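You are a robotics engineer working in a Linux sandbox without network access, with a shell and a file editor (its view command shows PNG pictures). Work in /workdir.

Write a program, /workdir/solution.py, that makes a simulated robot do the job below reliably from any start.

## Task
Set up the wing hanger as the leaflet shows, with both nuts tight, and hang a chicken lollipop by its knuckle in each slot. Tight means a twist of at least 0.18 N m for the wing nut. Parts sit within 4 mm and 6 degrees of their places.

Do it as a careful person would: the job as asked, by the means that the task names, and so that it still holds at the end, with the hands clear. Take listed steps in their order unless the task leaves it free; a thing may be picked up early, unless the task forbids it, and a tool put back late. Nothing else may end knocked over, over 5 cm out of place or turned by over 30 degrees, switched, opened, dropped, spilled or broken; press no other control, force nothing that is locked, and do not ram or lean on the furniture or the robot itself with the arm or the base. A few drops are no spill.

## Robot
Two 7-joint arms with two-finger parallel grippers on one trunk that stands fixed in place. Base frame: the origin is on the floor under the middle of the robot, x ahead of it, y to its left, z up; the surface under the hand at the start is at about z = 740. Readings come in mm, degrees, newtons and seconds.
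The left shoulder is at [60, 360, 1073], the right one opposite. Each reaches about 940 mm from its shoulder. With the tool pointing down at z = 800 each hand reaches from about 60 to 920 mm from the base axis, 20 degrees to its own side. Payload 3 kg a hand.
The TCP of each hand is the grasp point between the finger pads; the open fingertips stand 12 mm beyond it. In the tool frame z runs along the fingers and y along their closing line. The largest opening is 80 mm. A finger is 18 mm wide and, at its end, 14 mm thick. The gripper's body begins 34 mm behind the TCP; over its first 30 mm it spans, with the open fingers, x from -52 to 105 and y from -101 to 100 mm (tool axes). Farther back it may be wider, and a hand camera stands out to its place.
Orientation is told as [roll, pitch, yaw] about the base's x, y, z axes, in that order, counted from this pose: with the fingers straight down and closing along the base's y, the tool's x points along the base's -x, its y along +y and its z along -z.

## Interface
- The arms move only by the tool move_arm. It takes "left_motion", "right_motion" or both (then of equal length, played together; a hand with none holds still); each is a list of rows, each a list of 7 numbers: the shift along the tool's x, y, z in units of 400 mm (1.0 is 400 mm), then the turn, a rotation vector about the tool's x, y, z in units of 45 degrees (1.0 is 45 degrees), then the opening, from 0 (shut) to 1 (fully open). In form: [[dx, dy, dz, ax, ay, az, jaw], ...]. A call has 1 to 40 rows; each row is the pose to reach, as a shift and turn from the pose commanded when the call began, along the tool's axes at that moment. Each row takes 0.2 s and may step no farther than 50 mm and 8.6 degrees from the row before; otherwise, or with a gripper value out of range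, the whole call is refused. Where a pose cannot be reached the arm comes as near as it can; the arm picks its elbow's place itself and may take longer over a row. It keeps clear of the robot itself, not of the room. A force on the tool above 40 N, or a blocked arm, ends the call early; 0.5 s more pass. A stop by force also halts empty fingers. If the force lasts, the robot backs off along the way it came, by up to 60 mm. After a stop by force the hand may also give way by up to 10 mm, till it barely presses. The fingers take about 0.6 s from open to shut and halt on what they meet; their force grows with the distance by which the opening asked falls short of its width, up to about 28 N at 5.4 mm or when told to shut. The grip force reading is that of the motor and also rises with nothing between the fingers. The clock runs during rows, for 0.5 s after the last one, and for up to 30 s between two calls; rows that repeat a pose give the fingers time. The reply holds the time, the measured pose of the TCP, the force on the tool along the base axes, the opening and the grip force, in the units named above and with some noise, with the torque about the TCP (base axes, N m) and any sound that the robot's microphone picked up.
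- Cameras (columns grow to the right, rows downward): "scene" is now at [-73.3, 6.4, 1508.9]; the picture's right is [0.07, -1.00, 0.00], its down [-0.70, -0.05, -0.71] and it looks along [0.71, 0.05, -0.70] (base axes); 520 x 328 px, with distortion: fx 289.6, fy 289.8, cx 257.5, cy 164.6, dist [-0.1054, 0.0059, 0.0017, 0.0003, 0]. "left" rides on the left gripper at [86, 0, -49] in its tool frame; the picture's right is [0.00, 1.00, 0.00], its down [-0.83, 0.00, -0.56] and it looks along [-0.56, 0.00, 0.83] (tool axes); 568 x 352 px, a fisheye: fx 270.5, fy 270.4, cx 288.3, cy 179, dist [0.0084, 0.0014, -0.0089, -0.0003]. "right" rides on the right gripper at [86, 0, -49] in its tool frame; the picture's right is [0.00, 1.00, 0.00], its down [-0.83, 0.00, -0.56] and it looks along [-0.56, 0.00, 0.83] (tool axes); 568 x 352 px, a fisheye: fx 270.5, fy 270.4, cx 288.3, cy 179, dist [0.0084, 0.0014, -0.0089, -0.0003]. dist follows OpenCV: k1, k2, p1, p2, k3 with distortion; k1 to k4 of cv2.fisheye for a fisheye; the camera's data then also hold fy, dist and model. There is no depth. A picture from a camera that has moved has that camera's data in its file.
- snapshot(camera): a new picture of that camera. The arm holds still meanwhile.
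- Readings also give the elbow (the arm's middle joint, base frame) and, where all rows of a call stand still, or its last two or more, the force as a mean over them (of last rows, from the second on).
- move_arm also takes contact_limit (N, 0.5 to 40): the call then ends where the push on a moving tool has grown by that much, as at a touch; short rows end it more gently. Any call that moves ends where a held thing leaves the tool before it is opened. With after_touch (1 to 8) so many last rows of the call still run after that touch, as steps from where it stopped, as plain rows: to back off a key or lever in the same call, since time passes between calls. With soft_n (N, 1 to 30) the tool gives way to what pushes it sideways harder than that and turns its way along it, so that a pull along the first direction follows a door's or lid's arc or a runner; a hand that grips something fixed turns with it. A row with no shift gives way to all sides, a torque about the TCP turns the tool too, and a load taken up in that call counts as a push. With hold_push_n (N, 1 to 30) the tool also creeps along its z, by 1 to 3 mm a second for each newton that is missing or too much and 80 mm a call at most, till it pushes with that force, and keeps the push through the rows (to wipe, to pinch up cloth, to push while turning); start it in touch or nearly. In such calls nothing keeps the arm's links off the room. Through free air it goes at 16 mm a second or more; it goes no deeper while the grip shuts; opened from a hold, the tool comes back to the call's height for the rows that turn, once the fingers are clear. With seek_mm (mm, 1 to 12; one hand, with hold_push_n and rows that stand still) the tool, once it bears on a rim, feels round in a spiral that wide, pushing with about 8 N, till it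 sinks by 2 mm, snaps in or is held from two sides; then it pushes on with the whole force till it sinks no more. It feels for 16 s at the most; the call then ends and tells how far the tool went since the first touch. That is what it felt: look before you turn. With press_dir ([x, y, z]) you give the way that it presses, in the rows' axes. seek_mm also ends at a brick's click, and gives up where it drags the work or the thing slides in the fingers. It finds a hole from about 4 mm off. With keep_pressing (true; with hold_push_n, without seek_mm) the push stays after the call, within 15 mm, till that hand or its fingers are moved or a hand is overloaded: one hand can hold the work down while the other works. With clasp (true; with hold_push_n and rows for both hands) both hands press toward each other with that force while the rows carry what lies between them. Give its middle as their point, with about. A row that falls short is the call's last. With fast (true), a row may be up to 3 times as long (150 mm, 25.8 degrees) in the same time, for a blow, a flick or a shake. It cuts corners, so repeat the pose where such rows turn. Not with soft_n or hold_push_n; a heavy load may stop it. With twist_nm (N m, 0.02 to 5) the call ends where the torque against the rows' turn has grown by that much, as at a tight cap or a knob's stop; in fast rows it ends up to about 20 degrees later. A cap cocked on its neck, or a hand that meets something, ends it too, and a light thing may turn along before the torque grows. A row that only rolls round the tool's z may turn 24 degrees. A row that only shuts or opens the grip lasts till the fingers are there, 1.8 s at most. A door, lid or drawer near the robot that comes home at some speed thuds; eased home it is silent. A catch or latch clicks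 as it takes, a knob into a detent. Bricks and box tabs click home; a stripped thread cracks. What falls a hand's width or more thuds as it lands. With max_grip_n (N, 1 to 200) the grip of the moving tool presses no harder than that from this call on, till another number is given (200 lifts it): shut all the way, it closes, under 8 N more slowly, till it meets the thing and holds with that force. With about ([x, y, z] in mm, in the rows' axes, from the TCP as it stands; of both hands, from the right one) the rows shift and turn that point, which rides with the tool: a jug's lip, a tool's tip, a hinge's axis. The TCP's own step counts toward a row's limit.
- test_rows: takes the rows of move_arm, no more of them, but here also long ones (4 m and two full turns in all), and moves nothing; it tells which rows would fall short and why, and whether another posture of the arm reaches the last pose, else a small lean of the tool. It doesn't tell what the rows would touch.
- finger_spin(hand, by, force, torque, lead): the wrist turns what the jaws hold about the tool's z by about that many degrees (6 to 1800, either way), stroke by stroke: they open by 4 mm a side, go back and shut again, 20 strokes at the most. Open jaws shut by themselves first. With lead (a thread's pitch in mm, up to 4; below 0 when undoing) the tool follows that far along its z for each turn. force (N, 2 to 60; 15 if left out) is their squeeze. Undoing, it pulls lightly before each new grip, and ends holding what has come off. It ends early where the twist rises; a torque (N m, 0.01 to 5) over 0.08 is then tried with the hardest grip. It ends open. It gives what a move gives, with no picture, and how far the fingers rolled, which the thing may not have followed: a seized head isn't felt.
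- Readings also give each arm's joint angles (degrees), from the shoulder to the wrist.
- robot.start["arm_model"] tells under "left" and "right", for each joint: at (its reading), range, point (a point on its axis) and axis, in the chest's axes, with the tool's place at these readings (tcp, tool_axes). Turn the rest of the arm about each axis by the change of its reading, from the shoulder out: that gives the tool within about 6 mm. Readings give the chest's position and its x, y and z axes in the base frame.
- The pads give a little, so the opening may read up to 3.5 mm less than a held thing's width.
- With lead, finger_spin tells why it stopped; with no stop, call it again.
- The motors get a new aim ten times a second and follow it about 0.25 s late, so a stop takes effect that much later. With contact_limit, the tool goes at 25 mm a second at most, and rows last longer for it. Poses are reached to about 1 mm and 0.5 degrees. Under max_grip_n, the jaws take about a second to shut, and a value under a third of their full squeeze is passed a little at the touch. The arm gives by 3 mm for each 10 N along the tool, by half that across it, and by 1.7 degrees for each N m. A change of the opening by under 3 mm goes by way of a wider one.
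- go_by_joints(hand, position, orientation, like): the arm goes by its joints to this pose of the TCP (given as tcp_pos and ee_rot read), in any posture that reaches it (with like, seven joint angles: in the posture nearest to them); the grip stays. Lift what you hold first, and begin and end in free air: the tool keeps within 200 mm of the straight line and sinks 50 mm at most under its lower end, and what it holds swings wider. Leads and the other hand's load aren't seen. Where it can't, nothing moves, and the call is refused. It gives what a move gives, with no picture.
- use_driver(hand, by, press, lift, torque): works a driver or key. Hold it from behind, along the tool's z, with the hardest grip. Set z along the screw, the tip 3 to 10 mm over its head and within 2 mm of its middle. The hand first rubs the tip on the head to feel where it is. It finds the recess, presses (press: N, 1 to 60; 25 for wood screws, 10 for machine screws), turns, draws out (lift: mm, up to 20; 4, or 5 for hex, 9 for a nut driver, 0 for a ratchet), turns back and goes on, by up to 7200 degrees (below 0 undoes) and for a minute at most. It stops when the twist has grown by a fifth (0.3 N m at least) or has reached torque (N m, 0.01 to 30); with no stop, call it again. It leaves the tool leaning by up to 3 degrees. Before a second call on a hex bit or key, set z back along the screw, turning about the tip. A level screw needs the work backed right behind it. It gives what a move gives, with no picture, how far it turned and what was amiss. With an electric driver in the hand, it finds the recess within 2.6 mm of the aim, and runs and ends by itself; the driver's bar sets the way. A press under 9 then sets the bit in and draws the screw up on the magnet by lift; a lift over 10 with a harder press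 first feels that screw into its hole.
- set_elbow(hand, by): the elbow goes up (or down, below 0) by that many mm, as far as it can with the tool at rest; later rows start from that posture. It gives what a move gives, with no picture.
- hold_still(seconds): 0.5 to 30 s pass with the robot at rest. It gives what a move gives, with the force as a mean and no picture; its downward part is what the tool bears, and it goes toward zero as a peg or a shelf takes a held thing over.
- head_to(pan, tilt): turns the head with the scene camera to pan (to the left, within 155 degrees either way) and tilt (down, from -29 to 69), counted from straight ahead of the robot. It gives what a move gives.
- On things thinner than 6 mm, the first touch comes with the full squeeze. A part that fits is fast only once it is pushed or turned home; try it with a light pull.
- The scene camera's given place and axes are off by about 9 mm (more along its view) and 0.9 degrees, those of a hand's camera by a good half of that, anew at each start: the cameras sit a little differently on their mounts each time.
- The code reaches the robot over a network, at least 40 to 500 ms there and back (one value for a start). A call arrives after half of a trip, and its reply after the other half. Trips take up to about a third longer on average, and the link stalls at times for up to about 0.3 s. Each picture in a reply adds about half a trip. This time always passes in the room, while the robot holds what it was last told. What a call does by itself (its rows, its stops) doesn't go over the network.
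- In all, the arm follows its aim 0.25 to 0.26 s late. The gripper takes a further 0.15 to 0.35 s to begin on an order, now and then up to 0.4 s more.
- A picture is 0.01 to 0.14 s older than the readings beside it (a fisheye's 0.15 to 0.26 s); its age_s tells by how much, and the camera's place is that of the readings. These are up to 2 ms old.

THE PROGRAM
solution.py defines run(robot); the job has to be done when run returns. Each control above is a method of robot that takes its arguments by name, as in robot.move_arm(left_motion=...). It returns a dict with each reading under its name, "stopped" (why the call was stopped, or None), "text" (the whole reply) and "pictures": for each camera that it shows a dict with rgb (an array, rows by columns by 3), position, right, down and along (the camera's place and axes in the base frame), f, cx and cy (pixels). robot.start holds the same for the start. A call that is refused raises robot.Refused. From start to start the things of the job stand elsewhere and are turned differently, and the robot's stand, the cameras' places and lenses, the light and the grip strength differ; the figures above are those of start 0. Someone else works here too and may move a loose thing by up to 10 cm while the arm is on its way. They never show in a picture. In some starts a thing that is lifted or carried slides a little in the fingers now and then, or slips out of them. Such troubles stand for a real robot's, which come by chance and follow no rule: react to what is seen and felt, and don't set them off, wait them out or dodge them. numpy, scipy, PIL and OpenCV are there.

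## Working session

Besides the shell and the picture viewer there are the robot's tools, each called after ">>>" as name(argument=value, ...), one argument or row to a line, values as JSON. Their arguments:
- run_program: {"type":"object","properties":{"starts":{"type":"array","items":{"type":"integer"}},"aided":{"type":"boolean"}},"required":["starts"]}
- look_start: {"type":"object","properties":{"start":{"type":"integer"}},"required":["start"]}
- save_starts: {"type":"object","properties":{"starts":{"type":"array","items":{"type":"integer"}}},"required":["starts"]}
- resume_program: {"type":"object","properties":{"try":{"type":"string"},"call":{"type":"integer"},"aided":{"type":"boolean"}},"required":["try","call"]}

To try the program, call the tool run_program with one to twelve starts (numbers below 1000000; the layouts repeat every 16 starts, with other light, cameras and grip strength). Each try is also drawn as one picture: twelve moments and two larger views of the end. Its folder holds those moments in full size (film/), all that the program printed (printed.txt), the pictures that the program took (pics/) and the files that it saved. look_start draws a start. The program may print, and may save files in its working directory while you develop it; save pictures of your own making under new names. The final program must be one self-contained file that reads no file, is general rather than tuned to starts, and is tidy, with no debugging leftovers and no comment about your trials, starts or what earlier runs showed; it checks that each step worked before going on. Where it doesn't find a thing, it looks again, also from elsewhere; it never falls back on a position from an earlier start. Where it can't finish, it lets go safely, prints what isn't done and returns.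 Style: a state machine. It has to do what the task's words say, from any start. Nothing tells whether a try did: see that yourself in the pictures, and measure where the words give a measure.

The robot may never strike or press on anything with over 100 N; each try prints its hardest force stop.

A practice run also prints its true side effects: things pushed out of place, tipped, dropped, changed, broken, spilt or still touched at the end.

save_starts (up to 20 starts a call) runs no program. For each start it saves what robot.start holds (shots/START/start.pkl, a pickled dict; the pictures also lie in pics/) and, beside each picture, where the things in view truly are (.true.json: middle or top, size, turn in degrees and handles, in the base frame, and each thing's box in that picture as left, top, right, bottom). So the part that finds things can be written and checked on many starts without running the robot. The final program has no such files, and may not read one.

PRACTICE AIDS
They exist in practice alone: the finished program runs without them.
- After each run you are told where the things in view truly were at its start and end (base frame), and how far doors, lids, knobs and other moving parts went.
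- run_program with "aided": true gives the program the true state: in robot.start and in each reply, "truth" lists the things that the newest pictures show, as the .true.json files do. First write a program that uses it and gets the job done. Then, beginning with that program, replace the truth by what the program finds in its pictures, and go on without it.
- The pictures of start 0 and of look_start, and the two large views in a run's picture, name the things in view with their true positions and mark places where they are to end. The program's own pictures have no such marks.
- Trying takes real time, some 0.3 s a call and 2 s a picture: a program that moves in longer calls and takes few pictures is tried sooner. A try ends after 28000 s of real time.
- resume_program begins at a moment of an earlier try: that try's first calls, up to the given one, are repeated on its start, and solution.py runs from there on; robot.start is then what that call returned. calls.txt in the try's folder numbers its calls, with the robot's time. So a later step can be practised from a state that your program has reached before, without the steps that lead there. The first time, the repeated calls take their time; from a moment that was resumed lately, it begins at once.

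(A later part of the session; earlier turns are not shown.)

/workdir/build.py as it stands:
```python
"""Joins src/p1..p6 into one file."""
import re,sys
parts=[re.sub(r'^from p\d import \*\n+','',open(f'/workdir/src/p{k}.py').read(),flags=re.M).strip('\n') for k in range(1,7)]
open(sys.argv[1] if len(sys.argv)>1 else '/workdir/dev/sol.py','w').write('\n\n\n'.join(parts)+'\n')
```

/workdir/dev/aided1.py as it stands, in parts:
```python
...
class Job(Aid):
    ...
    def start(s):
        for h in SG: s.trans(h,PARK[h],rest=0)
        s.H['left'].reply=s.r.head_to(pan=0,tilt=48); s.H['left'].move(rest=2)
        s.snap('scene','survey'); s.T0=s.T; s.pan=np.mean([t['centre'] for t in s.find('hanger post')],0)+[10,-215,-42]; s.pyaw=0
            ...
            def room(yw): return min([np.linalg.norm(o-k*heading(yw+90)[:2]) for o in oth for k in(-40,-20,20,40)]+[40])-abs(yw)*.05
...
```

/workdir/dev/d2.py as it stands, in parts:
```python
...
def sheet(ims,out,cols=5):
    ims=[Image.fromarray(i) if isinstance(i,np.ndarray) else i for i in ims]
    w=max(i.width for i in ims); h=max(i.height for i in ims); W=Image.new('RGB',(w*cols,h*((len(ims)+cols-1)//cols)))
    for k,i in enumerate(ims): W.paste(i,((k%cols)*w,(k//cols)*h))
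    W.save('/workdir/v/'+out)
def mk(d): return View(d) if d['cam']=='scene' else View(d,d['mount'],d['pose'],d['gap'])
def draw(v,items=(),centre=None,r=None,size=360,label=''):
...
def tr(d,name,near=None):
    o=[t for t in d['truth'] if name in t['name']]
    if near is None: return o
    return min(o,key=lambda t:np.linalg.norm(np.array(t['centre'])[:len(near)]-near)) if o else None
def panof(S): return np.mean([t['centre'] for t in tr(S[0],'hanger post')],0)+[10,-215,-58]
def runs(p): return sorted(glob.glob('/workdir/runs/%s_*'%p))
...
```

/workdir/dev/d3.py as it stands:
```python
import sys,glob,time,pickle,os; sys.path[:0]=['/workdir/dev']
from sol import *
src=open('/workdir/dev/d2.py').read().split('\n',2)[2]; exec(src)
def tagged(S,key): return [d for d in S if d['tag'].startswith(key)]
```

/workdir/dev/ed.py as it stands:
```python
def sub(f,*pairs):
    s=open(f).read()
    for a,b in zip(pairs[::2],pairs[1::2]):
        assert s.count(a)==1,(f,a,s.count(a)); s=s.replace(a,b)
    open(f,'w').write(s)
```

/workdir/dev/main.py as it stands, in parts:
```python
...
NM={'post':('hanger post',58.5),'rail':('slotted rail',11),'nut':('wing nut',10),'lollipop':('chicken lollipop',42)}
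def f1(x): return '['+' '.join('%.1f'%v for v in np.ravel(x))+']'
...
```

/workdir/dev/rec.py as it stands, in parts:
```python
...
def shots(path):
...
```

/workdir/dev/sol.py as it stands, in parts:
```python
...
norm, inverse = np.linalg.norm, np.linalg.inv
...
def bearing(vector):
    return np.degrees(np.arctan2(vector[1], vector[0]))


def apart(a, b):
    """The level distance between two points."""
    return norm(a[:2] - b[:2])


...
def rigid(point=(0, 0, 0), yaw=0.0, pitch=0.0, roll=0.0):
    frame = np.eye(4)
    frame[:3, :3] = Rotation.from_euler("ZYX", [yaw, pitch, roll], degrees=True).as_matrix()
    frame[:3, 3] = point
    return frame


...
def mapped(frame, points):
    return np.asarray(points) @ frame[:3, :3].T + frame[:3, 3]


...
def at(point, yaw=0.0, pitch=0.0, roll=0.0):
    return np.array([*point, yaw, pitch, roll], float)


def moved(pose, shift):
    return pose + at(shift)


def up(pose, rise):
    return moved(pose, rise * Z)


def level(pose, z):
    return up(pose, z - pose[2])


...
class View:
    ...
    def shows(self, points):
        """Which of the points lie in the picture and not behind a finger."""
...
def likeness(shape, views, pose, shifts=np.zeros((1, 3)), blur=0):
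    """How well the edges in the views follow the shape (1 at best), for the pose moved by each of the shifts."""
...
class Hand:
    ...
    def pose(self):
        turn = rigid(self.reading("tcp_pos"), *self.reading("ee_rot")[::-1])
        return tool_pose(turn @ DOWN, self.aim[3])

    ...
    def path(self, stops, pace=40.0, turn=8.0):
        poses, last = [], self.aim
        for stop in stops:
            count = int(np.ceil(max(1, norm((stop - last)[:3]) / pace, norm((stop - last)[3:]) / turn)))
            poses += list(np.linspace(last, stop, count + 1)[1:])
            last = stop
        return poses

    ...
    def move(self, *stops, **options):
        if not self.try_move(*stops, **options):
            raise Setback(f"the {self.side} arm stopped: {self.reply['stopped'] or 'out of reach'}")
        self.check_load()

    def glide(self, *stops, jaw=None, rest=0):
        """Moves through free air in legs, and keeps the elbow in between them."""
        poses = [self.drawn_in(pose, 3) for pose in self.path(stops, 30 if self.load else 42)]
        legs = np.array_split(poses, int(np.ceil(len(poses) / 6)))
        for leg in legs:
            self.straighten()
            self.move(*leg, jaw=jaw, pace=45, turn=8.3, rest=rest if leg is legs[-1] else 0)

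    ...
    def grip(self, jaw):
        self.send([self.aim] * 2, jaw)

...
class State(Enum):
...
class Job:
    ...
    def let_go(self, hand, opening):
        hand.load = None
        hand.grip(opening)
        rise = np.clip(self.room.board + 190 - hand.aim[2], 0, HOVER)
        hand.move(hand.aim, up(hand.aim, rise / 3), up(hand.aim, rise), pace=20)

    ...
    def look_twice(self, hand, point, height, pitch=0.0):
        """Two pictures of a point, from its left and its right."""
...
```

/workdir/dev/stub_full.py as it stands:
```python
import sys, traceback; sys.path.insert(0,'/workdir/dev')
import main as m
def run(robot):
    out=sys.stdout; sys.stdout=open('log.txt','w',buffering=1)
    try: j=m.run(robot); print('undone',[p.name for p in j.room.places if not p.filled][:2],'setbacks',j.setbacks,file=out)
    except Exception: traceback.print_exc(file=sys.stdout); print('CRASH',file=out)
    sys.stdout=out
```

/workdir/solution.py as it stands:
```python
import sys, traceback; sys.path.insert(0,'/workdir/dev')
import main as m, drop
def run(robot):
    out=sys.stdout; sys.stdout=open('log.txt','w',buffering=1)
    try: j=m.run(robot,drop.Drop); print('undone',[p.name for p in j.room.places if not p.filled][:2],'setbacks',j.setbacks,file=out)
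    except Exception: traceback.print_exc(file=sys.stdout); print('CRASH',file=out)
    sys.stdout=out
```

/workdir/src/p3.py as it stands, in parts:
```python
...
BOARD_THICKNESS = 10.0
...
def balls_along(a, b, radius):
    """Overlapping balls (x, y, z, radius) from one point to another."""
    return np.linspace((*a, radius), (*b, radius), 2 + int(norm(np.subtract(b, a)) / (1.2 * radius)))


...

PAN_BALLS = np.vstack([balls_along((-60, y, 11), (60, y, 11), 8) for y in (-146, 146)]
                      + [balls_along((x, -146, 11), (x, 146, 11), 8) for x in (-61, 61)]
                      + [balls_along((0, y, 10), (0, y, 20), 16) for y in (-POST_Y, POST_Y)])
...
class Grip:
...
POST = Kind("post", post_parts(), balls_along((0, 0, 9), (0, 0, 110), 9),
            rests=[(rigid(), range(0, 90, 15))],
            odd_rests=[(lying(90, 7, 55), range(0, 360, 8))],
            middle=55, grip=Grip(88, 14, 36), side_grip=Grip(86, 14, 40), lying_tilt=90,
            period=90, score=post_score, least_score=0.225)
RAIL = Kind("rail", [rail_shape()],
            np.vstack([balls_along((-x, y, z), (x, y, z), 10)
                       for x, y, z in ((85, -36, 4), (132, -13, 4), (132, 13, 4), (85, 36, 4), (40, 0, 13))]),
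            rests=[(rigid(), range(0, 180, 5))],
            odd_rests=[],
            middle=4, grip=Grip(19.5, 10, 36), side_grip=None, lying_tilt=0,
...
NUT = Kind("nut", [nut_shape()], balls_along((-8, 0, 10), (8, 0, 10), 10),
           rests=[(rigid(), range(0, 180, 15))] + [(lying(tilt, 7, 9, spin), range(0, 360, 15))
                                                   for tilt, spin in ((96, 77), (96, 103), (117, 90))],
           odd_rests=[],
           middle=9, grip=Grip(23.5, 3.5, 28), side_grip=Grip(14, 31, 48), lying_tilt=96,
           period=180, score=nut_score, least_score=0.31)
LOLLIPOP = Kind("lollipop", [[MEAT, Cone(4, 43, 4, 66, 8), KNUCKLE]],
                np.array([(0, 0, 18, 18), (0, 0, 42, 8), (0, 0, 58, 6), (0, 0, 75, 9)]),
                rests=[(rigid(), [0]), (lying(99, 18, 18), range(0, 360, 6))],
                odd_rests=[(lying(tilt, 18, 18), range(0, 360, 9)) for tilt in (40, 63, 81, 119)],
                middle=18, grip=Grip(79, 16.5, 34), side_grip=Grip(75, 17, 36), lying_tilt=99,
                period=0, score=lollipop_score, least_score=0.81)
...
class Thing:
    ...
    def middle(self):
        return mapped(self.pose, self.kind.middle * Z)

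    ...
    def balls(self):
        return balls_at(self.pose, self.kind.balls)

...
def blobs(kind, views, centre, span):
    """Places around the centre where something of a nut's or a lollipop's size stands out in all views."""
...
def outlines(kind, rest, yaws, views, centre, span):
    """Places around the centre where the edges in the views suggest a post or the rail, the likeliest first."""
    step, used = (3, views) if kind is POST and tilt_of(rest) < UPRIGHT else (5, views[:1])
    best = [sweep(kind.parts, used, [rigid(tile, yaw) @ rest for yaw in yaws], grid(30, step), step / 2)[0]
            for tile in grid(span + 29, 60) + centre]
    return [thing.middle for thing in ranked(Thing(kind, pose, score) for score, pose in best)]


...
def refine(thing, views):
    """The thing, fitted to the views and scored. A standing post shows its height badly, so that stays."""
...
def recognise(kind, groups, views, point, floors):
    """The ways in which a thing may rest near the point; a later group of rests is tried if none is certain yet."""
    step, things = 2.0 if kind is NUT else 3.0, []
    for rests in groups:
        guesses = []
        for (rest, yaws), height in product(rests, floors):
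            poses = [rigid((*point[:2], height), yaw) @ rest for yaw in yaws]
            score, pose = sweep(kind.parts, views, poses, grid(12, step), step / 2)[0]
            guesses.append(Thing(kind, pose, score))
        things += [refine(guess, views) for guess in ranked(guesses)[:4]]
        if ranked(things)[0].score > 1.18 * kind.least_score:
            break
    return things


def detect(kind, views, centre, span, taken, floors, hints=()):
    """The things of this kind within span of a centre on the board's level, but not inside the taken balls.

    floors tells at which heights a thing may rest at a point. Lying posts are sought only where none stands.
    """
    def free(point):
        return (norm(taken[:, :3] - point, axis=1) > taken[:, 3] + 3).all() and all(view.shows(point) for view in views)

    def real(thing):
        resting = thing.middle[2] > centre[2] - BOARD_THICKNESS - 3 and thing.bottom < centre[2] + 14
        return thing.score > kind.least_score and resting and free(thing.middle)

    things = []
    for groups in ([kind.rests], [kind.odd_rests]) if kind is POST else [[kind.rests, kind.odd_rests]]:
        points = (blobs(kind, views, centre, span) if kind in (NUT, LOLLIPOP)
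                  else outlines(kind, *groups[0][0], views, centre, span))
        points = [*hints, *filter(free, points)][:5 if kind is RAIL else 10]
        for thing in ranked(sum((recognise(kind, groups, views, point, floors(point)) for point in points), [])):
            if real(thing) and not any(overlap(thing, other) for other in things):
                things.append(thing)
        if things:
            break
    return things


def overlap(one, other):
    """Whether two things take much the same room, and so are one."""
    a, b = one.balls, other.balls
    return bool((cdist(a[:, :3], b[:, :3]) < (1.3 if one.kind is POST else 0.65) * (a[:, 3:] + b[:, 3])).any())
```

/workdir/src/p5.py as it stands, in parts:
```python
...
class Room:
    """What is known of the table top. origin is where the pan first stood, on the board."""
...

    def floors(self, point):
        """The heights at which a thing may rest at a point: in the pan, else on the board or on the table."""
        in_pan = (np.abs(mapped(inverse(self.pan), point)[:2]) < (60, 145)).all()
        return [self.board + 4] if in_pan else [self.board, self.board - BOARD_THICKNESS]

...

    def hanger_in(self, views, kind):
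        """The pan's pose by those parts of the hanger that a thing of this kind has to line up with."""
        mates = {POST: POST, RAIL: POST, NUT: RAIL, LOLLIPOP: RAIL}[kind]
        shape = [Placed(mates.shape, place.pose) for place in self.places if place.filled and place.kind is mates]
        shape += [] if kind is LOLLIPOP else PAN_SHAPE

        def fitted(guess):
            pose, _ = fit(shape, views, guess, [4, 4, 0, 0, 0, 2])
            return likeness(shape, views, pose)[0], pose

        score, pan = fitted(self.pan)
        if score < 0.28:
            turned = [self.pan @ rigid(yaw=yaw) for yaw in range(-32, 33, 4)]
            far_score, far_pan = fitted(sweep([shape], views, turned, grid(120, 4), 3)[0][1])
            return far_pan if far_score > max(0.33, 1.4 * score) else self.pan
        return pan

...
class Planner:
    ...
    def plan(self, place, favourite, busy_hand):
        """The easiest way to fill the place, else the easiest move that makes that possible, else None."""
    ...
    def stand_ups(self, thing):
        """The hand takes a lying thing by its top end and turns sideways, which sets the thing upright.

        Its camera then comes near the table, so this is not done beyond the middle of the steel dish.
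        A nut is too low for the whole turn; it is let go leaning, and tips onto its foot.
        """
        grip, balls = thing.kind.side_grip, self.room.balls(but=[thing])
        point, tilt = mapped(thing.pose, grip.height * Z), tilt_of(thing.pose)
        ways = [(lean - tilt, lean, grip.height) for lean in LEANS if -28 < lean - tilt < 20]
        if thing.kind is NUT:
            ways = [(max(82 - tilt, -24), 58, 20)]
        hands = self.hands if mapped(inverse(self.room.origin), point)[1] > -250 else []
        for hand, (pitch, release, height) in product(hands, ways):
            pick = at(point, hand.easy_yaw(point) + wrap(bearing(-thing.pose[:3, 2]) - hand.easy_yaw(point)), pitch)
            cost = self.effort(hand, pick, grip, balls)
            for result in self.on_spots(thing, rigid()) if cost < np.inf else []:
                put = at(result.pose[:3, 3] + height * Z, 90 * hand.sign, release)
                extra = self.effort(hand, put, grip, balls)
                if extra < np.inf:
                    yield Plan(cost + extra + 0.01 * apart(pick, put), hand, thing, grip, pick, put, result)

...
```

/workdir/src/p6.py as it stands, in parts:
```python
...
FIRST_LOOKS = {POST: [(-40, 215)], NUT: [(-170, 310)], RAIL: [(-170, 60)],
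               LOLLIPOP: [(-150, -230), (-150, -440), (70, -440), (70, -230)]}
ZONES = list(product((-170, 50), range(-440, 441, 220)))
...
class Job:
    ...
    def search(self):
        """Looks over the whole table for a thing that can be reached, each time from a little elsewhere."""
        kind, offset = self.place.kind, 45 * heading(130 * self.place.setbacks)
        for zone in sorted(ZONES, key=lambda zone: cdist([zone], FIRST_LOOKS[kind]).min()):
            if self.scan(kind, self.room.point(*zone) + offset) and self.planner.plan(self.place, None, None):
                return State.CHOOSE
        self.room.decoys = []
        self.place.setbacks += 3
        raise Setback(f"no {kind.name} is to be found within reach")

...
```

```bash
cd /workdir; for f in runs/027*/log.txt; do echo $f; grep -v "hanger [12]\|in hand\|CALIB\|RECOVER\|  pan \|  nut \|  rail \|lollipop" $f | cut -c1-190 | head -48; done
```

```text
runs/027_start49/log.txt
97s [60] SURVEY  
   post [(-45, 214, 0.34), (24, 214, 0.34)]
139s [73] EXAMINE the right post 
   score 0.38 err [-0.6 0.5 0.9] dyaw 0.1
160s [77] PICK  left  [534.4 225.5 838.4 0.1 0.0 0.0] > [579.3 -114.3 842.4 -0.0 0.0 0.0] cost 6
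FORCED DROP post [553.8 91.9 947.3 0.1 -0.2 -0.0] lift 109
   [89] 182s l [553.5, 92.1, 947.7] [0.0, -0.2, 0.1] F [0.5, 0.5, 0.0] T [-0.02, -0.01, -0.01] gap 23.5 Ey 291.3 >> ['heard: thud']
the right post: dropped
   true [('[-25.3 81.3 61.6]', -90.0, 0), ('[25.7 214.3 57.6]', -90.0, 0)]
   seen [('[-26.3 81.9 62.5]', 0, 0.45), ('[25.9 215.6 58.5]', 0, 0.4)]
193s [97] EXAMINE the right post 
   score 0.42 err [-1.3 0.3 0.9] dyaw -0.3
203s [101] PICK  left  [552.7 92.3 842.4 -0.3 0.0 0.0] > [579.3 -114.3 842.4 -0.0 0.0 0.0] cost 2
223s [112] INSTALL  
   [119] 236s l [579.1, -113.7, 842.3] [-0.3, -0.1, 0.1] F [0.8, -3.1, -0.4] T [-0.16, -0.03, -0.04] gap 13.7 Ey 178.9 >> ['stopped in row 11 (left hand): TOUCH; cmd now lies on the ro']
240s [121] CHECK  
   at post like 0.45 miss [0.1 -0.3 0.7] true [1.0 -0.8 -0.9] tilt 0
244s [125] EXAMINE the left post 
   score 0.42 err [-0.8 0.5 0.9] dyaw -0.3
253s [130] PICK  left  [604.2 225.5 838.4 -0.3 0.0 0.0] > [579.5 135.8 842.4 -0.1 0.0 0.0] cost 4
FORCED DROP post [605.1 226.6 909.6 -0.3 0.0 0.3] lift 71
the left post: dropped
   true [('[0.7 -125.7 61.6]', -90.0, 0), ('[24.7 213.3 57.6]', -90.0, 0)]
   seen [('[23.7 213.9 58.5]', 0, 0.4)]
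288s [151] EXAMINE the left post 
   score 0.40 err [-0.9 0.6 0.9] dyaw -0.3
297s [155] PICK  left  [603.1 224.6 838.4 -90.3 0.0 0.0] > [579.5 135.8 842.4 -0.1 0.0 0.0] cost 5
318s [166] INSTALL  
   [171] 328s l [579.4, 135.7, 842.2] [-0.1, -0.6, 0.2] F [1.9, -0.4, -0.3] T [-0.04, -0.18, 0.0] gap 13.7 Ey 275.2 >> ['stopped in row 10 (left hand): TOUCH; cmd now lies on the ro']
332s [173] CHECK  
   at post like 0.49 miss [-0.5 0.1 0.9] true [0.3 -0.6 -0.9] tilt 0
336s [177] FINISH  
END 343s calls 181 pics 43 setbacks 2
runs/027_start51/log.txt
85s [60] SURVEY  
   post [(-45, 214, 0.46), (24, 214, 0.38)]
128s [73] EXAMINE the right post 
   score 0.45 err [-1.2 -0.3 1.3] dyaw -0.1
149s [78] PICK  left  [683.8 224.7 838.8 -0.1 -12.0 -0.0] > [729.7 -114.9 842.8 0.1 -12.0 -0.0] cost 10
FORCED DROP post [685.0 224.5 908.7 0.2 -11.8 -0.0] lift 70
the right post: dropped
   true [('[-43.5 215.9 57.2]', -87.0, 0), ('[25.5 214.9 57.2]', -90.0, 0)]
   seen [('[23.6 214.7 58.5]', 0, 0.41), ('[-44.1 215.4 58.5]', 0, 0.46)]
177s [98] EXAMINE the right post 
   score 0.49 err [-1.1 -0.5 1.3] dyaw -0.2
186s [102] PICK  left  [684.9 225.5 838.8 2.8 -24.0 0.0] > [729.7 -114.9 842.8 0.1 -24.0 -0.0] cost 11
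203s [111] INSTALL  
   [119] 215s l [729.5, -114.3, 843.1] [-0.1, -24.1, -0.2] F [-1.3, -0.1, 1.2] T [0.02, 0.03, 0.03] gap 13.7 Ey 166.2 >> ['stopped in row 10 (left hand): TOUCH; cmd now lies on the ro']
218s [121] CHECK  
   at post like 0.45 miss [0.2 0.1 0.4] true [1.3 0.8 -1.3] tilt 0
222s [125] EXAMINE the left post 
   score 0.42 err [-1.4 0.2 1.3] dyaw 0.0
227s [129] PICK  left  [753.6 225.2 838.8 0.0 0.0 0.0] > [729.4 135.2 842.8 0.1 0.0 0.0] cost 4
FORCED DROP post [743.3 183.4 949.4 -0.1 -0.2 0.0] lift 111
   [143] 249s l [742.6, 183.2, 949.7] [-0.1, -0.2, -0.1] F [-0.7, 0.5, -0.3] T [-0.01, -0.02, 0.01] gap 23.6 Ey 302.3 >> ['heard: thud']
the left post: dropped
   true [('[1.5 -124.1 61.2]', -90.0, 0), ('[13.5 173.9 57.2]', -90.0, 0)]
   seen [('[12.8 173.2 58.5]', 0, 0.49)]
258s [151] EXAMINE the left post 
   score 0.47 err [-0.9 -0.7 1.3] dyaw -0.0
265s [155] PICK  left  [742.1 183.3 838.8 -0.0 0.0 0.0] > [729.4 135.2 842.8 0.1 0.0 0.0] cost 1
282s [166] INSTALL  
   [171] 288s l [729.5, 135.5, 869.9] [0.0, -0.2, 0.1] F [0.3, -0.5, 0.1] T [-0.03, 0.01, 0.0] gap 13.8 Ey 280.6 >> ['stopped in row 4 (left hand): TOUCH; cmd now lies on the row']
   [172] 289s l [729.6, 135.4, 869.9] [0.0, -0.2, 0.1] F [-0.5, -0.4, -0.1] T [0.0, 0.0, 0.03] gap 13.8 Ey 280.6 >> ['stopped in row 3 (left hand): TOUCH; cmd now lies on the row']
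   [173] 294s l [728.4, 134.8, 842.0] [0.1, 0.3, 0.0] F [-0.4, 0.1, 0.0] T [0.01, 0.01, 0.01] gap 13.8 Ey 274.1 >> ['the left tool went since the first touch: [-1.3, -0.7, -27.9]', 'stopped 
298s [176] CHECK  
   at post like 0.57 miss [0.1 -0.5 0.3] true [0.7 -0.4 -1.3] tilt 0
301s [180] FINISH  
END 307s calls 183 pics 43 setbacks 2
runs/027_start54/log.txt
74s [58] SURVEY  
   post [(-44, 214, 0.46), (25, 214, 0.38)]
110s [72] EXAMINE the right post 
   score 0.44 err [-0.6 0.3 0.6] dyaw -0.1
141s [84] PICK  right  [634.4 175.3 838.1 -0.1 0.0 0.0] > [680.3 -164.4 842.1 -0.0 0.0 0.0] cost 7
FORCED DROP post [656.9 -1.6 949.3 -0.3 0.0 0.0] lift 111
   [95] 158s r [656.5, -1.8, 950.2] [0.0, 0.0, -0.3] F [0.9, -0.2, 0.7] T [-0.03, -0.01, -0.01] gap 23.5 Ey -241.5 >> ['heard: thud']
the right post: dropped
   true [('[-23.4 -27.6 10.9]', -94.0, 90), ('[24.6 214.4 57.9]', -90.0, 0)]
   seen [('[23.6 214.8 58.5]', 0, 0.43)]
166s [103] EXAMINE the right post 
   score 0.44 err [-0.7 0.5 0.6] dyaw 0.3
176s [107] PICK  left  [704.3 175.5 838.1 0.3 -12.0 0.0] > [680.3 -164.4 842.1 -0.0 -12.0 -0.0] cost 10
202s [124] INSTALL  
   [133] 215s l [679.5, -165.0, 841.5] [0.1, -12.2, 0.1] F [-0.3, 0.5, 0.9] T [0.0, 0.05, -0.04] gap 13.8 Ey 157.4 >> ['stopped in row 11 (left hand): TOUCH; cmd now lies on the ro']
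217s [135] CHECK  
   at post like 0.51 miss [0.9 -0.6 -0.0] true [0.7 -0.4 -0.6] tilt 0
222s [140] SEARCH the left post 
250s [149] EXAMINE the left post 
the left post: the post is not where it was seen
   true [('[-23.4 -27.6 10.9]', 94.0, 90), ('[0.6 -125.6 61.9]', -90.0, 0)]
   seen [('[233.2 30.7 -2.7]', 89, 0.24)]
272s [160] SEARCH the left post 
469s [207] EXAMINE the left post 
   score 0.30 err [64.6 -440.6 -56.6] tilt 90/0
494s [211] PICK  right lay [772.7 -601.2 755.2 9.2 -12.0 0.0] > [572.0 260.6 759.1 -0.0 -12.4 -0.0] cost 57
   [217] 512s r [773.2, -601.4, 778.8] [-0.1, -12.1, 8.8] F [0.1, 0.1, 0.1] T [-0.02, 0.05, -0.04] gap 39.8 Ey -461.8 >> ['stopped in row 9 (right hand): TOUCH; cmd now lies on the ro']
the left post: something is in the way of the fingers at the post
   true [('[-23.4 -27.6 10.9]', 94.0, 90), ('[0.6 -125.6 61.9]', -90.0, 0)]
   seen [('[233.2 30.7 -2.7]', 89, 0.24), ('[-54.4 -198.6 4.7]', 88, 0.25), ('[-15.2 -141.5 58.5]', 0, 0.24), ('[77.3 -423.8 -3.4]', 89, 0.3)]
520s [225] EXAMINE the left post 
   score 0.31 err [64.9 -324.4 -67.2] tilt 96/0
539s [229] PICK  right lay [772.7 -484.1 741.7 11.3 0.0 0.0] > [519.0 260.6 759.1 180.0 -6.5 0.0] cost 55
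   [233] 552s r [773.1, -484.1, 764.3] [0.1, -0.1, 11.4] F [-0.1, -0.2, 0.0] T [-0.04, 0.0, 0.02] gap 39.7 Ey -410.0 >> ['stopped in row 9 (right hand): TOUCH; cmd now lies on the ro']
the left post: something is in the way of the fingers at the post
   true [('[-23.4 -27.6 10.9]', 94.0, 90), ('[0.6 -125.6 61.9]', -90.0, 0)]
   seen [('[233.2 30.7 -2.7]', 89, 0.24), ('[-54.4 -198.6 4.7]', 88, 0.25), ('[-15.2 -141.5 58.5]', 0, 0.24)]
559s [241] SEARCH the left post 
737s [289] EXAMINE the left post 
the left post: the post is not where it was seen
   true [('[-23.4 -27.6 10.9]', 94.0, 90), ('[0.6 -125.6 61.9]', -90.0, 0)]
   seen [('[233.2 30.7 -2.7]', 89, 0.24), ('[-54.4 -198.6 4.7]', 88, 0.25), ('[-15.2 -141.5 58.5]', 0, 0.24), ('[-24.6 -2.9 11.9]', 87, 0.4)]
781s [313] SEARCH the left post 
1036s [379] EXAMINE the left post 
   score 0.35 err [67.3 -439.1 -54.3] tilt 90/0
1056s [383] PICK  right lay [775.5 -600.3 757.3 7.9 -12.0 0.0] > [572.0 260.6 759.1 -0.0 -12.9 -0.0] cost 73
   [387] 1069s r [776.3, -600.6, 779.8] [0.1, -11.9, 8.0] F [-0.5, -0.5, -0.6] T [-0.04, 0.01, -0.01] gap 40.1 Ey -458.8 >> ['stopped in row 9 (right hand): TOUCH; cmd now lies on the ro']
the left post: something is in the way of the fingers at the post
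```

```bash
cd /workdir; python3 - <<'E'
import sys; sys.path.insert(0,'dev')
from ed import sub
s=open('src/p3.py').read()
a=s.index('def detect('); b=s.index('def overlap(')
s=s[:a]+'''def detect(kind, groups, views, centre, span, taken, floors, hints):
    """The things of this kind within span of a centre on the board's level, but not inside the taken balls.

    floors tells at which heights such a thing may rest at a point.
    """
    def free(point):
        outside = (norm(taken[:, :3] - point, axis=1) > taken[:, 3] + 3).all()
        return outside and floors(kind, point) and all(view.shows(point) for view in views)

    points = (blobs(kind, views, centre, span) if kind in (NUT, LOLLIPOP)
              else outlines(kind, *groups[0][0], views, centre, span))
    points = [*hints, *filter(free, points)][:5 if kind is RAIL else 10]
    things = []
    for thing in ranked(sum((recognise(kind, groups, views, point, floors(kind, point)) for point in points), [])):
        resting = thing.middle[2] > centre[2] - BOARD_THICKNESS - 3 and thing.bottom < centre[2] + 14
        if thing.score > kind.least_score and resting and free(thing.middle):
            things += [] if any(overlap(thing, other) for other in things) else [thing]
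    return things


'''+s[b:]
open('src/p3.py','w').write(s)
sub('src/p3.py','''        if ranked(things)[0].score > 1.18 * kind.least_score:''','''        if any(thing.score > 1.18 * kind.least_score for thing in things):''',
'''balls_along((-60, y, 11), (60, y, 11), 8) for y in (-146, 146)]
                      + [balls_along((x, -146, 11), (x, 146, 11), 8) for x in (-61, 61)]''',
'''balls_along((-64, y, 12), (64, y, 12), 6) for y in (-149, 149)]
                      + [balls_along((x, -149, 12), (x, 149, 12), 6) for x in (-65, 65)]''',
'side_grip=Grip(86, 14, 40)','side_grip=Grip(86, 14, 30)')
s=open('src/p5.py').read()
a=s.index('    def floors(self'); b=s.index('    def hanger_in(')
s=s[:a]+'''    def floors(self, kind, point):
        """The heights at which a thing may rest at a point: in the pan, else on the board or on the table."""
        if kind is not LOLLIPOP and mapped(inverse(self.origin), point)[1] < DISHES_BEGIN:
            return []
        in_pan = (np.abs(mapped(inverse(self.pan), point)[:2]) < (60, 145)).all()
        return [self.board + 4] if in_pan else [self.board, self.board - BOARD_THICKNESS]

    def find(self, kind, views, centre, span, trusted):
        """Notes the things that the views show; unless they are trusted, a better earlier sighting stays.

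        Lying posts are sought only where no new one stands.
        """
        found, known, on_board = [], self.things(kind), level(at(centre), self.board)[:3]
        for groups in ([kind.rests], [kind.odd_rests]) if kind is POST else [[kind.rests, kind.odd_rests]]:
            taken = np.vstack([self.balls(but=known), *self.decoys] + [thing.balls for thing in found])
            found += detect(kind, groups, views, on_board, span, taken, self.floors, [centre] * trusted)
            if any(not any(overlap(thing, other) for other in known) for thing in found):
                break
        for thing in found:
            same = [other for other in self.things(kind) if overlap(thing, other)]
            if trusted or all(thing.score > other.score for other in same):
                self.loose = [other for other in self.loose if other not in same] + [thing]
        return found

'''+s[b:]
open('src/p5.py','w').write(s)
sub('src/p5.py','''SPOTS = ''','''DISHES_BEGIN = -250.0        # to the right of this there is only food, in dishes that low hands have to avoid
SPOTS = ''',
'''        hands = self.hands if mapped(inverse(self.room.origin), point)[1] > -250 else []''',
'''        hands = self.hands if mapped(inverse(self.room.origin), point)[1] > DISHES_BEGIN else []''',
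'''so this is not done beyond the middle of the steel dish.''','''so this is not done among the dishes.''')
sub('src/p6.py','''        for zone in sorted(ZONES, key=lambda zone: cdist([zone], FIRST_LOOKS[kind]).min()):
''','''        zones = [zone for zone in ZONES if self.room.floors(kind, self.room.point(*zone))]
        for zone in sorted(zones, key=lambda zone: cdist([zone], FIRST_LOOKS[kind]).min()):
''')
E
python3 build.py; cat > dev/w3.py <<'E'
from d3 import *
S=shots(sys.argv[1]); o=panof(S); R=Room(); R.origin=R.pan=rigid((o[0],o[1],750.4)); ims=[]
D=[d for d in S if d['tag'].startswith(('recover','search','examine'))]; k=0
for a,b in zip(D[::2],D[1::2]):
    V=[mk(a),mk(b)]; c=(a['pose'][:3]+b['pose'][:3])/2+[18,0,0]; c[2]=750.4
    T=[t for t in tr(a,'post') if t['tilt']>20 and apart(np.array(t['centre']),c)<170]
    if not T or k>=int(sys.argv[2]): continue
    k+=1; t0=time.time(); t=T[0]
    F=detect(POST,[POST.odd_rests],V,c,40 if a['tag'][0]=='e' else 170,R.balls(),R.floors,[])
    print(a['call'],a['tag'][:7],c-o,'true',np.array(t['centre'])-o,t['yaw'],[(x.middle-o,int(bearing(x.pose[:3,2])),round(float(x.score),2)) for x in F],'%.0fs'%(time.time()-t0))
    best=max((refine(Thing(POST,rigid(t['centre'],t['yaw']+y,90)@rigid((0,0,-58.5))),V) for y in (0,90,180,270)),key=lambda x:x.score)
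    print('   at truth %.2f'%best.score,int(bearing(best.pose[:3,2])),[round(float(likeness(p,V,best.pose)[0]),2) for p in POST.parts])
    ims+=[draw(V[0],[],t['centre'],90,250),draw(V[1],[(POST.shape,best.pose)],t['centre'],90,250)]
sheet(ims,'a.png',4)
E
python3 dev/w3.py runs/027_start54 4
```

```text
101 recover [-23.9  35.1   0.4] true [-23. -27.  11.] -94.0 [] 10s
   at truth 0.40 -90 [0.68, 0.4]
171 search  [20.3 35.2  0.4] true [-23. -27.  11.] 94.0 [] 11s
   at truth 0.27 -90 [0.71, 0.27]
196 search  [  18.8 -184.3    0.4] true [-23. -27.  11.] 94.0 [(array([ -59.2, -197.4,    4.9]), -7, 0.27)] 12s
   at truth 0.19 90 [0.76, 0.19]
257 search  [62.1 38.6  0.4] true [-23. -27.  11.] 94.0 [(array([ 189.8, -129.4,    7.7]), -94, 0.3)] 10s
   at truth 0.23 -89 [0.82, 0.23]
```

View /workdir/v/a.png

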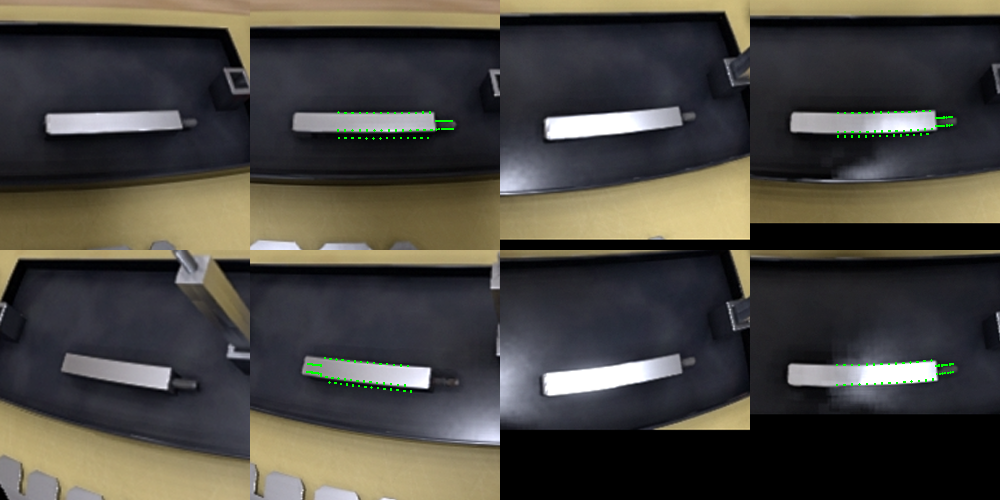

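```bash
cd /workdir; cat > dev/scatter.py <<'E'
"""Dev-only: topples and drops parts to get pictures of them."""
import main,json; from main import *
class Scatter(Logged):
    def survey(s):
        s.rng=np.random.default_rng(int(abs(np.sum(s.robot.start['left_tcp_pos'])*10))); s.todo=[3,2,0,0]; s.n=0
        keep=dict(FIRST_LOOKS); FIRST_LOOKS.pop(LOLLIPOP)
        try: return super().survey()
        finally: FIRST_LOOKS.update(keep)
    def choose(s):
        if not s.todo or s.setbacks>2: return State.FINISH
        s.place=s.room.places[s.todo[0]]; s.plan=s.planner.plan(s.place,s.examined,s.hand)
        if s.plan is None: s.todo.pop(0); return State.CHOOSE
        return State.PICK if s.plan.thing is s.examined else State.EXAMINE
    def pick(s):
        super().pick(); k=s.plan.thing.kind; h=s.hand; s.todo.pop(0); p=s.plan; R=s.room; u=s.rng.uniform
        if k is NUT: h.move(up(p.pick,u(50,110)))
        if k is RAIL: h.move(level(h.aim,R.board+150)); f=u(.3,.6); h.glide(level(h.aim*(1-f)+f*p.put,R.board+150))
        if k is POST:
            s.n+=1; h.move(level(h.aim,R.board+215))
            if s.n==1: q=R.point(u(-160,-110),u(120,300) if h.sign>0 else 120); h.glide(at(q+215*Z,p.pick[3]+u(-50,50),-20)); h.move(level(h.aim,R.board+110))
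            else: h.move(moved(p.pick,(u(-14,14),u(5,11),u(50,100))))
        h.grip(h.gap+14); c=h.pose[:3]; s.let_go(h,60); s.robot.tag='dropped '+k.name
        s.look_twice(h,c,R.board+190); o=R.origin[:3,3]
        T=[t for t in s.robot.truth if t['name']==NM[k.name][0]]
        print('DROP',k.name,f1(c-o),[(f1(np.array(t['centre'])-o),t['yaw'],t['tilt']) for t in T])
        if T:
            t=min(T,key=lambda t:apart(c,np.array(t['centre']))-t['tilt']); s.robot.tag='close '+k.name; s.look_twice(h,np.array(t['centre']),R.board+(112 if k is not POST or t['tilt']>60 else 185))
        return State.CHOOSE
E
sed 's/import main as m/import main as m, scatter/; s/m.run(robot)/m.run(robot,scatter.Scatter)/' dev/stub_full.py > solution.py
```

```text
(no output)
```

>>> run_program(
  starts=[53,55,56,58,60],
  aided=true,
)

```text
start 53: the program ran to its end; ended at 392 s after 223 calls; force stops 0; side effects: none; picture: runs/028_start53/film.png
truly, at the start (base frame, mm): hanger post middle [535.0, 275.0, 808.0], turned -90.0 degrees; hanger post middle [605.0, 275.0, 808.0], turned -90.0 degrees; slotted rail middle [393.0, 52.0, 761.0], turned -109.0 degrees; chicken lollipop middle [421.0, -402.0, 754.0], turned 9.0 degrees; chicken lollipop middle [539.0, -345.0, 782.0], turned -106.0 degrees; chicken lollipop middle [581.0, -239.0, 796.0], turned 27.0 degrees; chicken lollipop middle [597.0, -311.0, 792.0], turned -63.0 degrees; chicken lollipop middle [407.0, -165.0, 796.0], turned -107.0 degrees; chicken lollipop middle [487.0, -180.0, 796.0], turned -90.0 degrees; chicken lollipop middle [554.0, -180.0, 796.0], turned -90.0 degrees; chicken lollipop middle [621.0, -180.0, 796.0], turned -90.0 degrees; wing nut middle [468.0,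 302.0, 760.0], turned 73.0 degrees; wing nut middle [465.0, 392.0, 760.0], turned -55.0 degrees; drip pan middle [580.0, 60.0, 766.0], turned -90.0 degrees; steel dish middle [520.0, -215.0, 756.0], turned -90.0 degrees; yellow prep board middle [520.0, 60.0, 755.0], turned -90.0 degrees
truly, at the end (base frame, mm): hanger post middle [420.0, 281.0, 757.0], turned 148.0 degrees; hanger post middle [591.0, 283.0, 828.0], turned -90.0 degrees; slotted rail middle [454.0, 55.0, 770.0], turned -101.0 degrees; chicken lollipop middle [421.0, -402.0, 754.0], turned 9.0 degrees; chicken lollipop middle [539.0, -345.0, 782.0], turned -106.0 degrees; chicken lollipop middle [581.0, -239.0, 796.0], turned 27.0 degrees; chicken lollipop middle [597.0, -311.0, 792.0], turned -63.0 degrees; chicken lollipop middle [407.0, -165.0, 796.0], turned -107.0 degrees; chicken lollipop middle [487.0, -180.0, 796.0], turned -90.0 degrees; chicken lollipop middle [554.0, -180.0, 796.0], turned -90.0 degrees; chicken lollipop middle [621.0, -180.0, 796.0], turned -90.0 degrees; wing nut middle [468.0, 303.0, 760.0], turned 73.0 degrees; wing nut middle [464.0, 393.0, 760.0], turned -55.0 degrees; steel dish middle [520.0, -215.0, 756.0], turned -90.0 degrees; yellow drumette middle [670.0, -449.0, 759.0], turned -2.0 degrees; brown drumette middle [670.0, -388.0, 758.0], turned -176.0 degrees
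undone ['the right post', 'the left post'] setbacks 0

start 55: the program ran to its end; ended at 351 s after 197 calls; force stops 0; side effects: none; picture: runs/028_start55/film.png
truly, at the start (base frame, mm): hanger post middle [685.0, 225.0, 808.0], turned -90.0 degrees; hanger post middle [755.0, 225.0, 808.0], turned -90.0 degrees; slotted rail middle [580.0, 50.0, 761.0], turned -90.0 degrees; chicken lollipop middle [550.0, -304.0, 796.0], turned 95.0 degrees; chicken lollipop middle [636.0, -300.0, 796.0], turned -90.0 degrees; chicken lollipop middle [703.0, -300.0, 796.0], turned -90.0 degrees; chicken lollipop middle [760.0, -362.0, 792.0], turned -95.0 degrees; chicken lollipop middle [525.0, -171.0, 792.0], turned -44.0 degrees; chicken lollipop middle [636.0, -230.0, 796.0], turned -90.0 degrees; chicken lollipop middle [703.0, -230.0, 796.0], turned -90.0 degrees; chicken lollipop middle [758.0, -284.0, 796.0], turned -60.0 degrees; wing nut middle [615.0, 294.0, 760.0], turned -69.0 degrees; wing nut middle [545.0, 362.0, 760.0], turned 124.0 degrees; yellow prep board middle [670.0, 10.0, 755.0], turned -90.0 degrees; steel dish middle [670.0, -265.0, 756.0], turned -90.0 degrees; drip pan middle [730.0, 10.0, 766.0], turned -90.0 degrees
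truly, at the end (base frame, mm): hanger post middle [559.0, 209.0, 757.0], turned -100.0 degrees; hanger post middle [833.0, 192.0, 757.0], turned -127.0 degrees; slotted rail middle [632.0, 36.0, 771.0], turned -90.0 degrees; chicken lollipop middle [550.0, -304.0, 796.0], turned 95.0 degrees; chicken lollipop middle [637.0, -300.0, 796.0], turned -90.0 degrees; chicken lollipop middle [704.0, -300.0, 796.0], turned -90.0 degrees; chicken lollipop middle [760.0, -362.0, 792.0], turned -95.0 degrees; chicken lollipop middle [525.0, -171.0, 792.0], turned -44.0 degrees; chicken lollipop middle [637.0, -230.0, 796.0], turned -90.0 degrees; chicken lollipop middle [704.0, -230.0, 796.0], turned -90.0 degrees; chicken lollipop middle [758.0, -284.0, 796.0], turned -60.0 degrees; wing nut middle [615.0, 294.0, 760.0], turned -69.0 degrees; wing nut middle [545.0, 362.0, 760.0], turned 124.0 degrees; steel dish middle [670.0, -265.0, 756.0], turned -90.0 degrees
undone ['the right post', 'the left post'] setbacks 0

start 56: the program ran to its end; ended at 298 s after 198 calls; force stops 0; side effects: none; picture: runs/028_start56/film.png
truly, at the start (base frame, mm): hanger post middle [635.0, 275.0, 808.0], turned -90.0 degrees; hanger post middle [705.0, 275.0, 808.0], turned -90.0 degrees; slotted rail middle [530.0, 100.0, 761.0], turned -90.0 degrees; chicken lollipop middle [440.0, -234.0, 782.0], turned -1.0 degrees; chicken lollipop middle [587.0, -250.0, 796.0], turned -90.0 degrees; chicken lollipop middle [654.0, -250.0, 796.0], turned -90.0 degrees; chicken lollipop middle [734.0, -333.0, 788.0], turned -77.0 degrees; chicken lollipop middle [503.0, -206.0, 796.0], turned -179.0 degrees; chicken lollipop middle [587.0, -120.0, 792.0], turned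 101.0 degrees; chicken lollipop middle [653.0, -180.0, 796.0], turned -90.0 degrees; chicken lollipop middle [720.0, -180.0, 796.0], turned -90.0 degrees; wing nut middle [424.0, 278.0, 750.0], turned 81.0 degrees; wing nut middle [570.0, 381.0, 760.0], turned -168.0 degrees; steel dish middle [620.0, -215.0, 756.0], turned -90.0 degrees; yellow prep board middle [620.0, 60.0, 755.0], turned -90.0 degrees; drip pan middle [680.0, 60.0, 766.0], turned -90.0 degrees
truly, at the end (base frame, mm): hanger post middle [509.0, 196.0, 757.0], turned -111.0 degrees; hanger post middle [701.0, 283.0, 828.0], turned -91.0 degrees; slotted rail middle [603.0, 80.0, 775.0], turned -90.0 degrees; chicken lollipop middle [440.0, -234.0, 782.0], turned -1.0 degrees; chicken lollipop middle [587.0, -250.0, 796.0], turned -90.0 degrees; chicken lollipop middle [654.0, -250.0, 796.0], turned -90.0 degrees; chicken lollipop middle [734.0, -333.0, 788.0], turned -78.0 degrees; chicken lollipop middle [503.0, -206.0, 796.0], turned -179.0 degrees; chicken lollipop middle [587.0, -120.0, 792.0], turned 101.0 degrees; chicken lollipop middle [654.0, -180.0, 796.0], turned -90.0 degrees; chicken lollipop middle [721.0, -180.0, 796.0], turned -90.0 degrees; wing nut middle [428.0, 311.0, 750.0], turned -94.0 degrees; wing nut middle [570.0, 381.0, 760.0], turned -168.0 degrees; steel dish middle [620.0, -215.0, 756.0], turned -90.0 degrees
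undone ['the right post', 'the left post'] setbacks 0

start 58: the program ran to its end; ended at 297 s after 199 calls; force stops 0; side effects: none; picture: runs/028_start58/film.png
truly, at the start (base frame, mm): hanger post middle [535.0, 275.0, 808.0], turned -90.0 degrees; hanger post middle [605.0, 275.0, 808.0], turned -90.0 degrees; slotted rail middle [430.0, 100.0, 761.0], turned -90.0 degrees; chicken lollipop middle [412.0, -308.0, 792.0], turned 8.0 degrees; chicken lollipop middle [499.0, -310.0, 792.0], turned 12.0 degrees; chicken lollipop middle [588.0, -398.0, 754.0], turned 137.0 degrees; chicken lollipop middle [621.0, -250.0, 796.0], turned -90.0 degrees; chicken lollipop middle [420.0, -180.0, 796.0], turned -90.0 degrees; chicken lollipop middle [487.0, -180.0, 796.0], turned -90.0 degrees; chicken lollipop middle [559.0, -222.0, 796.0], turned 87.0 degrees; chicken lollipop middle [621.0, -180.0, 796.0], turned -90.0 degrees; wing nut middle [393.0, 307.0, 760.0], turned -79.0 degrees; wing nut middle [455.0, 339.0, 760.0], turned -159.0 degrees; steel dish middle [520.0, -215.0, 756.0], turned -90.0 degrees; yellow prep board middle [520.0, 60.0, 755.0], turned -90.0 degrees; drip pan middle [580.0, 60.0, 766.0], turned -90.0 degrees
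truly, at the end (base frame, mm): hanger post middle [436.0, 238.0, 757.0], turned -64.0 degrees; hanger post middle [594.0, 284.0, 828.0], turned -90.0 degrees; slotted rail middle [487.0, 83.0, 772.0], turned -90.0 degrees; chicken lollipop middle [412.0, -308.0, 792.0], turned 8.0 degrees; chicken lollipop middle [499.0, -310.0, 792.0], turned 12.0 degrees; chicken lollipop middle [588.0, -398.0, 754.0], turned 137.0 degrees; chicken lollipop middle [621.0, -250.0, 796.0], turned -90.0 degrees; chicken lollipop middle [420.0, -180.0, 796.0], turned -90.0 degrees; chicken lollipop middle [487.0, -180.0, 796.0], turned -90.0 degrees; chicken lollipop middle [559.0, -222.0, 796.0], turned 87.0 degrees; chicken lollipop middle [621.0, -180.0, 796.0], turned -90.0 degrees; wing nut middle [391.0, 307.0, 760.0], turned -79.0 degrees; wing nut middle [455.0, 339.0, 760.0], turned -159.0 degrees; steel dish middle [520.0, -215.0, 756.0], turned -90.0 degrees; yellow drumette middle [670.0, -449.0, 759.0], turned -2.0 degrees; brown drumette middle [670.0, -388.0, 758.0], turned -176.0 degrees
undone ['the right post', 'the left post'] setbacks 0

start 60: the program ran to its end; ended at 331 s after 206 calls; force stops 0; side effects: none; picture: runs/028_start60/film.png
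truly, at the start (base frame, mm): hanger post middle [535.0, 225.0, 808.0], turned -90.0 degrees; hanger post middle [605.0, 225.0, 808.0], turned -90.0 degrees; slotted rail middle [430.0, 50.0, 761.0], turned -90.0 degrees; chicken lollipop middle [428.0, -282.0, 796.0], turned 95.0 degrees; chicken lollipop middle [487.0, -300.0, 796.0], turned -90.0 degrees; chicken lollipop middle [554.0, -300.0, 796.0], turned -90.0 degrees; chicken lollipop middle [544.0, -427.0, 754.0], turned -158.0 degrees; chicken lollipop middle [397.0, -146.0, 792.0], turned -119.0 degrees; chicken lollipop middle [475.0, -149.0, 792.0], turned -49.0 degrees; chicken lollipop middle [541.0, -247.0, 796.0], turned -17.0 degrees; chicken lollipop middle [633.0, -248.0, 796.0], turned -167.0 degrees; wing nut middle [388.0, 258.0, 760.0], turned -74.0 degrees; wing nut middle [350.0, 363.0, 750.0], turned 124.0 degrees; steel dish middle [520.0, -265.0, 756.0], turned -90.0 degrees; drip pan middle [580.0, 10.0, 766.0], turned -90.0 degrees; yellow prep board middle [520.0, 10.0, 755.0], turned -90.0 degrees
truly, at the end (base frame, mm): hanger post middle [415.0, 333.0, 757.0], turned -126.0 degrees; hanger post middle [618.0, 235.0, 828.0], turned -90.0 degrees; slotted rail middle [484.0, 33.0, 772.0], turned -90.0 degrees; chicken lollipop middle [428.0, -282.0, 796.0], turned 95.0 degrees; chicken lollipop middle [487.0, -300.0, 796.0], turned -90.0 degrees; chicken lollipop middle [554.0, -300.0, 796.0], turned -90.0 degrees; chicken lollipop middle [544.0, -427.0, 754.0], turned -158.0 degrees; chicken lollipop middle [397.0, -146.0, 792.0], turned -119.0 degrees; chicken lollipop middle [475.0, -149.0, 792.0], turned -49.0 degrees; chicken lollipop middle [541.0, -247.0, 796.0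], turned -17.0 degrees; chicken lollipop middle [633.0, -248.0, 796.0], turned -167.0 degrees; wing nut middle [388.0, 258.0, 760.0], turned -73.0 degrees; wing nut middle [350.0, 363.0, 750.0], turned 124.0 degrees; steel dish middle [520.0, -265.0, 756.0], turned -90.0 degrees; yellow drumette middle [670.0, -499.0, 759.0], turned -2.0 degrees; brown drumette middle [670.0, -438.0, 758.0], turned -176.0 degrees
undone ['the right post', 'the left post'] setbacks 0
```

```bash
cd /workdir; grep -h DROP runs/028*/log.txt | cut -c1-170; cat > dev/w4.py <<'E'
from d3 import *
ims=[]; P=[]
for r in runs('028'):
    S=shots(r); o=panof(S); D=[d for d in S if d['tag'].startswith(('dropped','close'))]
    for a,b in zip(D[::2],D[1::2]): P.append((r[-2:],o,a,b))
pickle.dump(P,open('/tmp/fallen.pkl','wb'))
for n,o,a,b in P:
    if a['tag']=='dropped post' or a['tag']=='dropped rail':
        c=(a['pose'][:3]+b['pose'][:3])/2+[18,0,0]; c[2]=760
        ims.append(draw(mk(a),[],c,130,230,n+a['tag'][7:]))
sheet(ims,'a.png',6)
E
python3 dev/w4.py
```

```text
DROP nut [-115.9 332.9 115.9] [('[-111.6 241.1 9.6]', 73.0, 0), ('[-115.6 332.1 9.6]', -55.0, 0)]
DROP rail [-122.6 -5.7 149.7] [('[-125.6 -5.9 19.6]', -101.0, 9)]
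DROP post [-117.0 219.9 108.5] [('[-159.6 220.1 6.6]', 147.0, 90), ('[25.4 214.1 57.6]', -90.0, 0)]
DROP post [10.5 222.6 146.9] [('[-159.6 220.1 6.6]', 148.0, 90), ('[11.4 222.1 77.6]', -90.0, 0)]
DROP nut [-115.2 283.8 74.2] [('[-115.4 283.8 9.7]', -69.0, 0), ('[-185.4 351.8 9.7]', 124.0, 0)]
DROP rail [-95.0 24.6 149.9] [('[-98.4 25.8 20.7]', -90.0, 14)]
DROP post [-116.0 188.6 110.3] [('[-171.4 198.8 6.7]', -100.0, 90), ('[24.6 214.8 57.7]', -90.0, 0)]
DROP post [13.6 225.1 180.9] [('[-171.4 198.8 6.7]', -100.0, 90), ('[102.6 181.8 6.7]', -127.0, 90)]
DROP nut [-256.1 220.4 112.1] [('[-252.0 250.4 -0.3]', -94.0, 180), ('[-110.0 320.4 9.7]', -168.0, 0)]
DROP rail [-72.3 19.6 150.2] [('[-77.0 19.4 24.7]', -90.0, 20)]
DROP post [-133.2 123.8 111.2] [('[-171.0 135.4 6.7]', -111.0, 90), ('[25.0 214.4 57.7]', -90.0, 0)]
DROP post [21.2 223.6 174.8] [('[-171.0 135.4 6.7]', -111.0, 90), ('[21.0 222.4 77.7]', -91.0, 0)]
DROP nut [-187.7 247.8 107.1] [('[-188.0 247.1 9.6]', -79.0, 0), ('[-124.0 279.1 9.6]', -159.0, 0)]
DROP rail [-88.6 23.0 150.3] [('[-92.0 23.1 21.6]', -90.0, 15)]
DROP post [-111.7 193.4 110.6] [('[-143.0 178.1 6.6]', -64.0, 90), ('[26.0 215.1 57.6]', -90.0, 0)]
DROP post [13.9 223.9 157.1] [('[-143.0 178.1 6.6]', -64.0, 90), ('[15.0 224.1 77.6]', -90.0, 0)]
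DROP nut [-190.9 248.5 96.1] [('[-191.2 247.7 9.3]', -73.0, 0), ('[-229.2 352.7 -0.7]', 124.0, 0)]
DROP rail [-88.3 23.1 149.2] [('[-95.2 22.7 21.3]', -90.0, 14)]
DROP post [-135.0 301.1 110.6] [('[-164.2 322.7 6.3]', -126.0, 90), ('[25.8 214.7 57.3]', -90.0, 0)]
DROP post [37.5 224.6 154.8] [('[-164.2 322.7 6.3]', -126.0, 90), ('[38.8 224.7 77.3]', -90.0, 0)]
```

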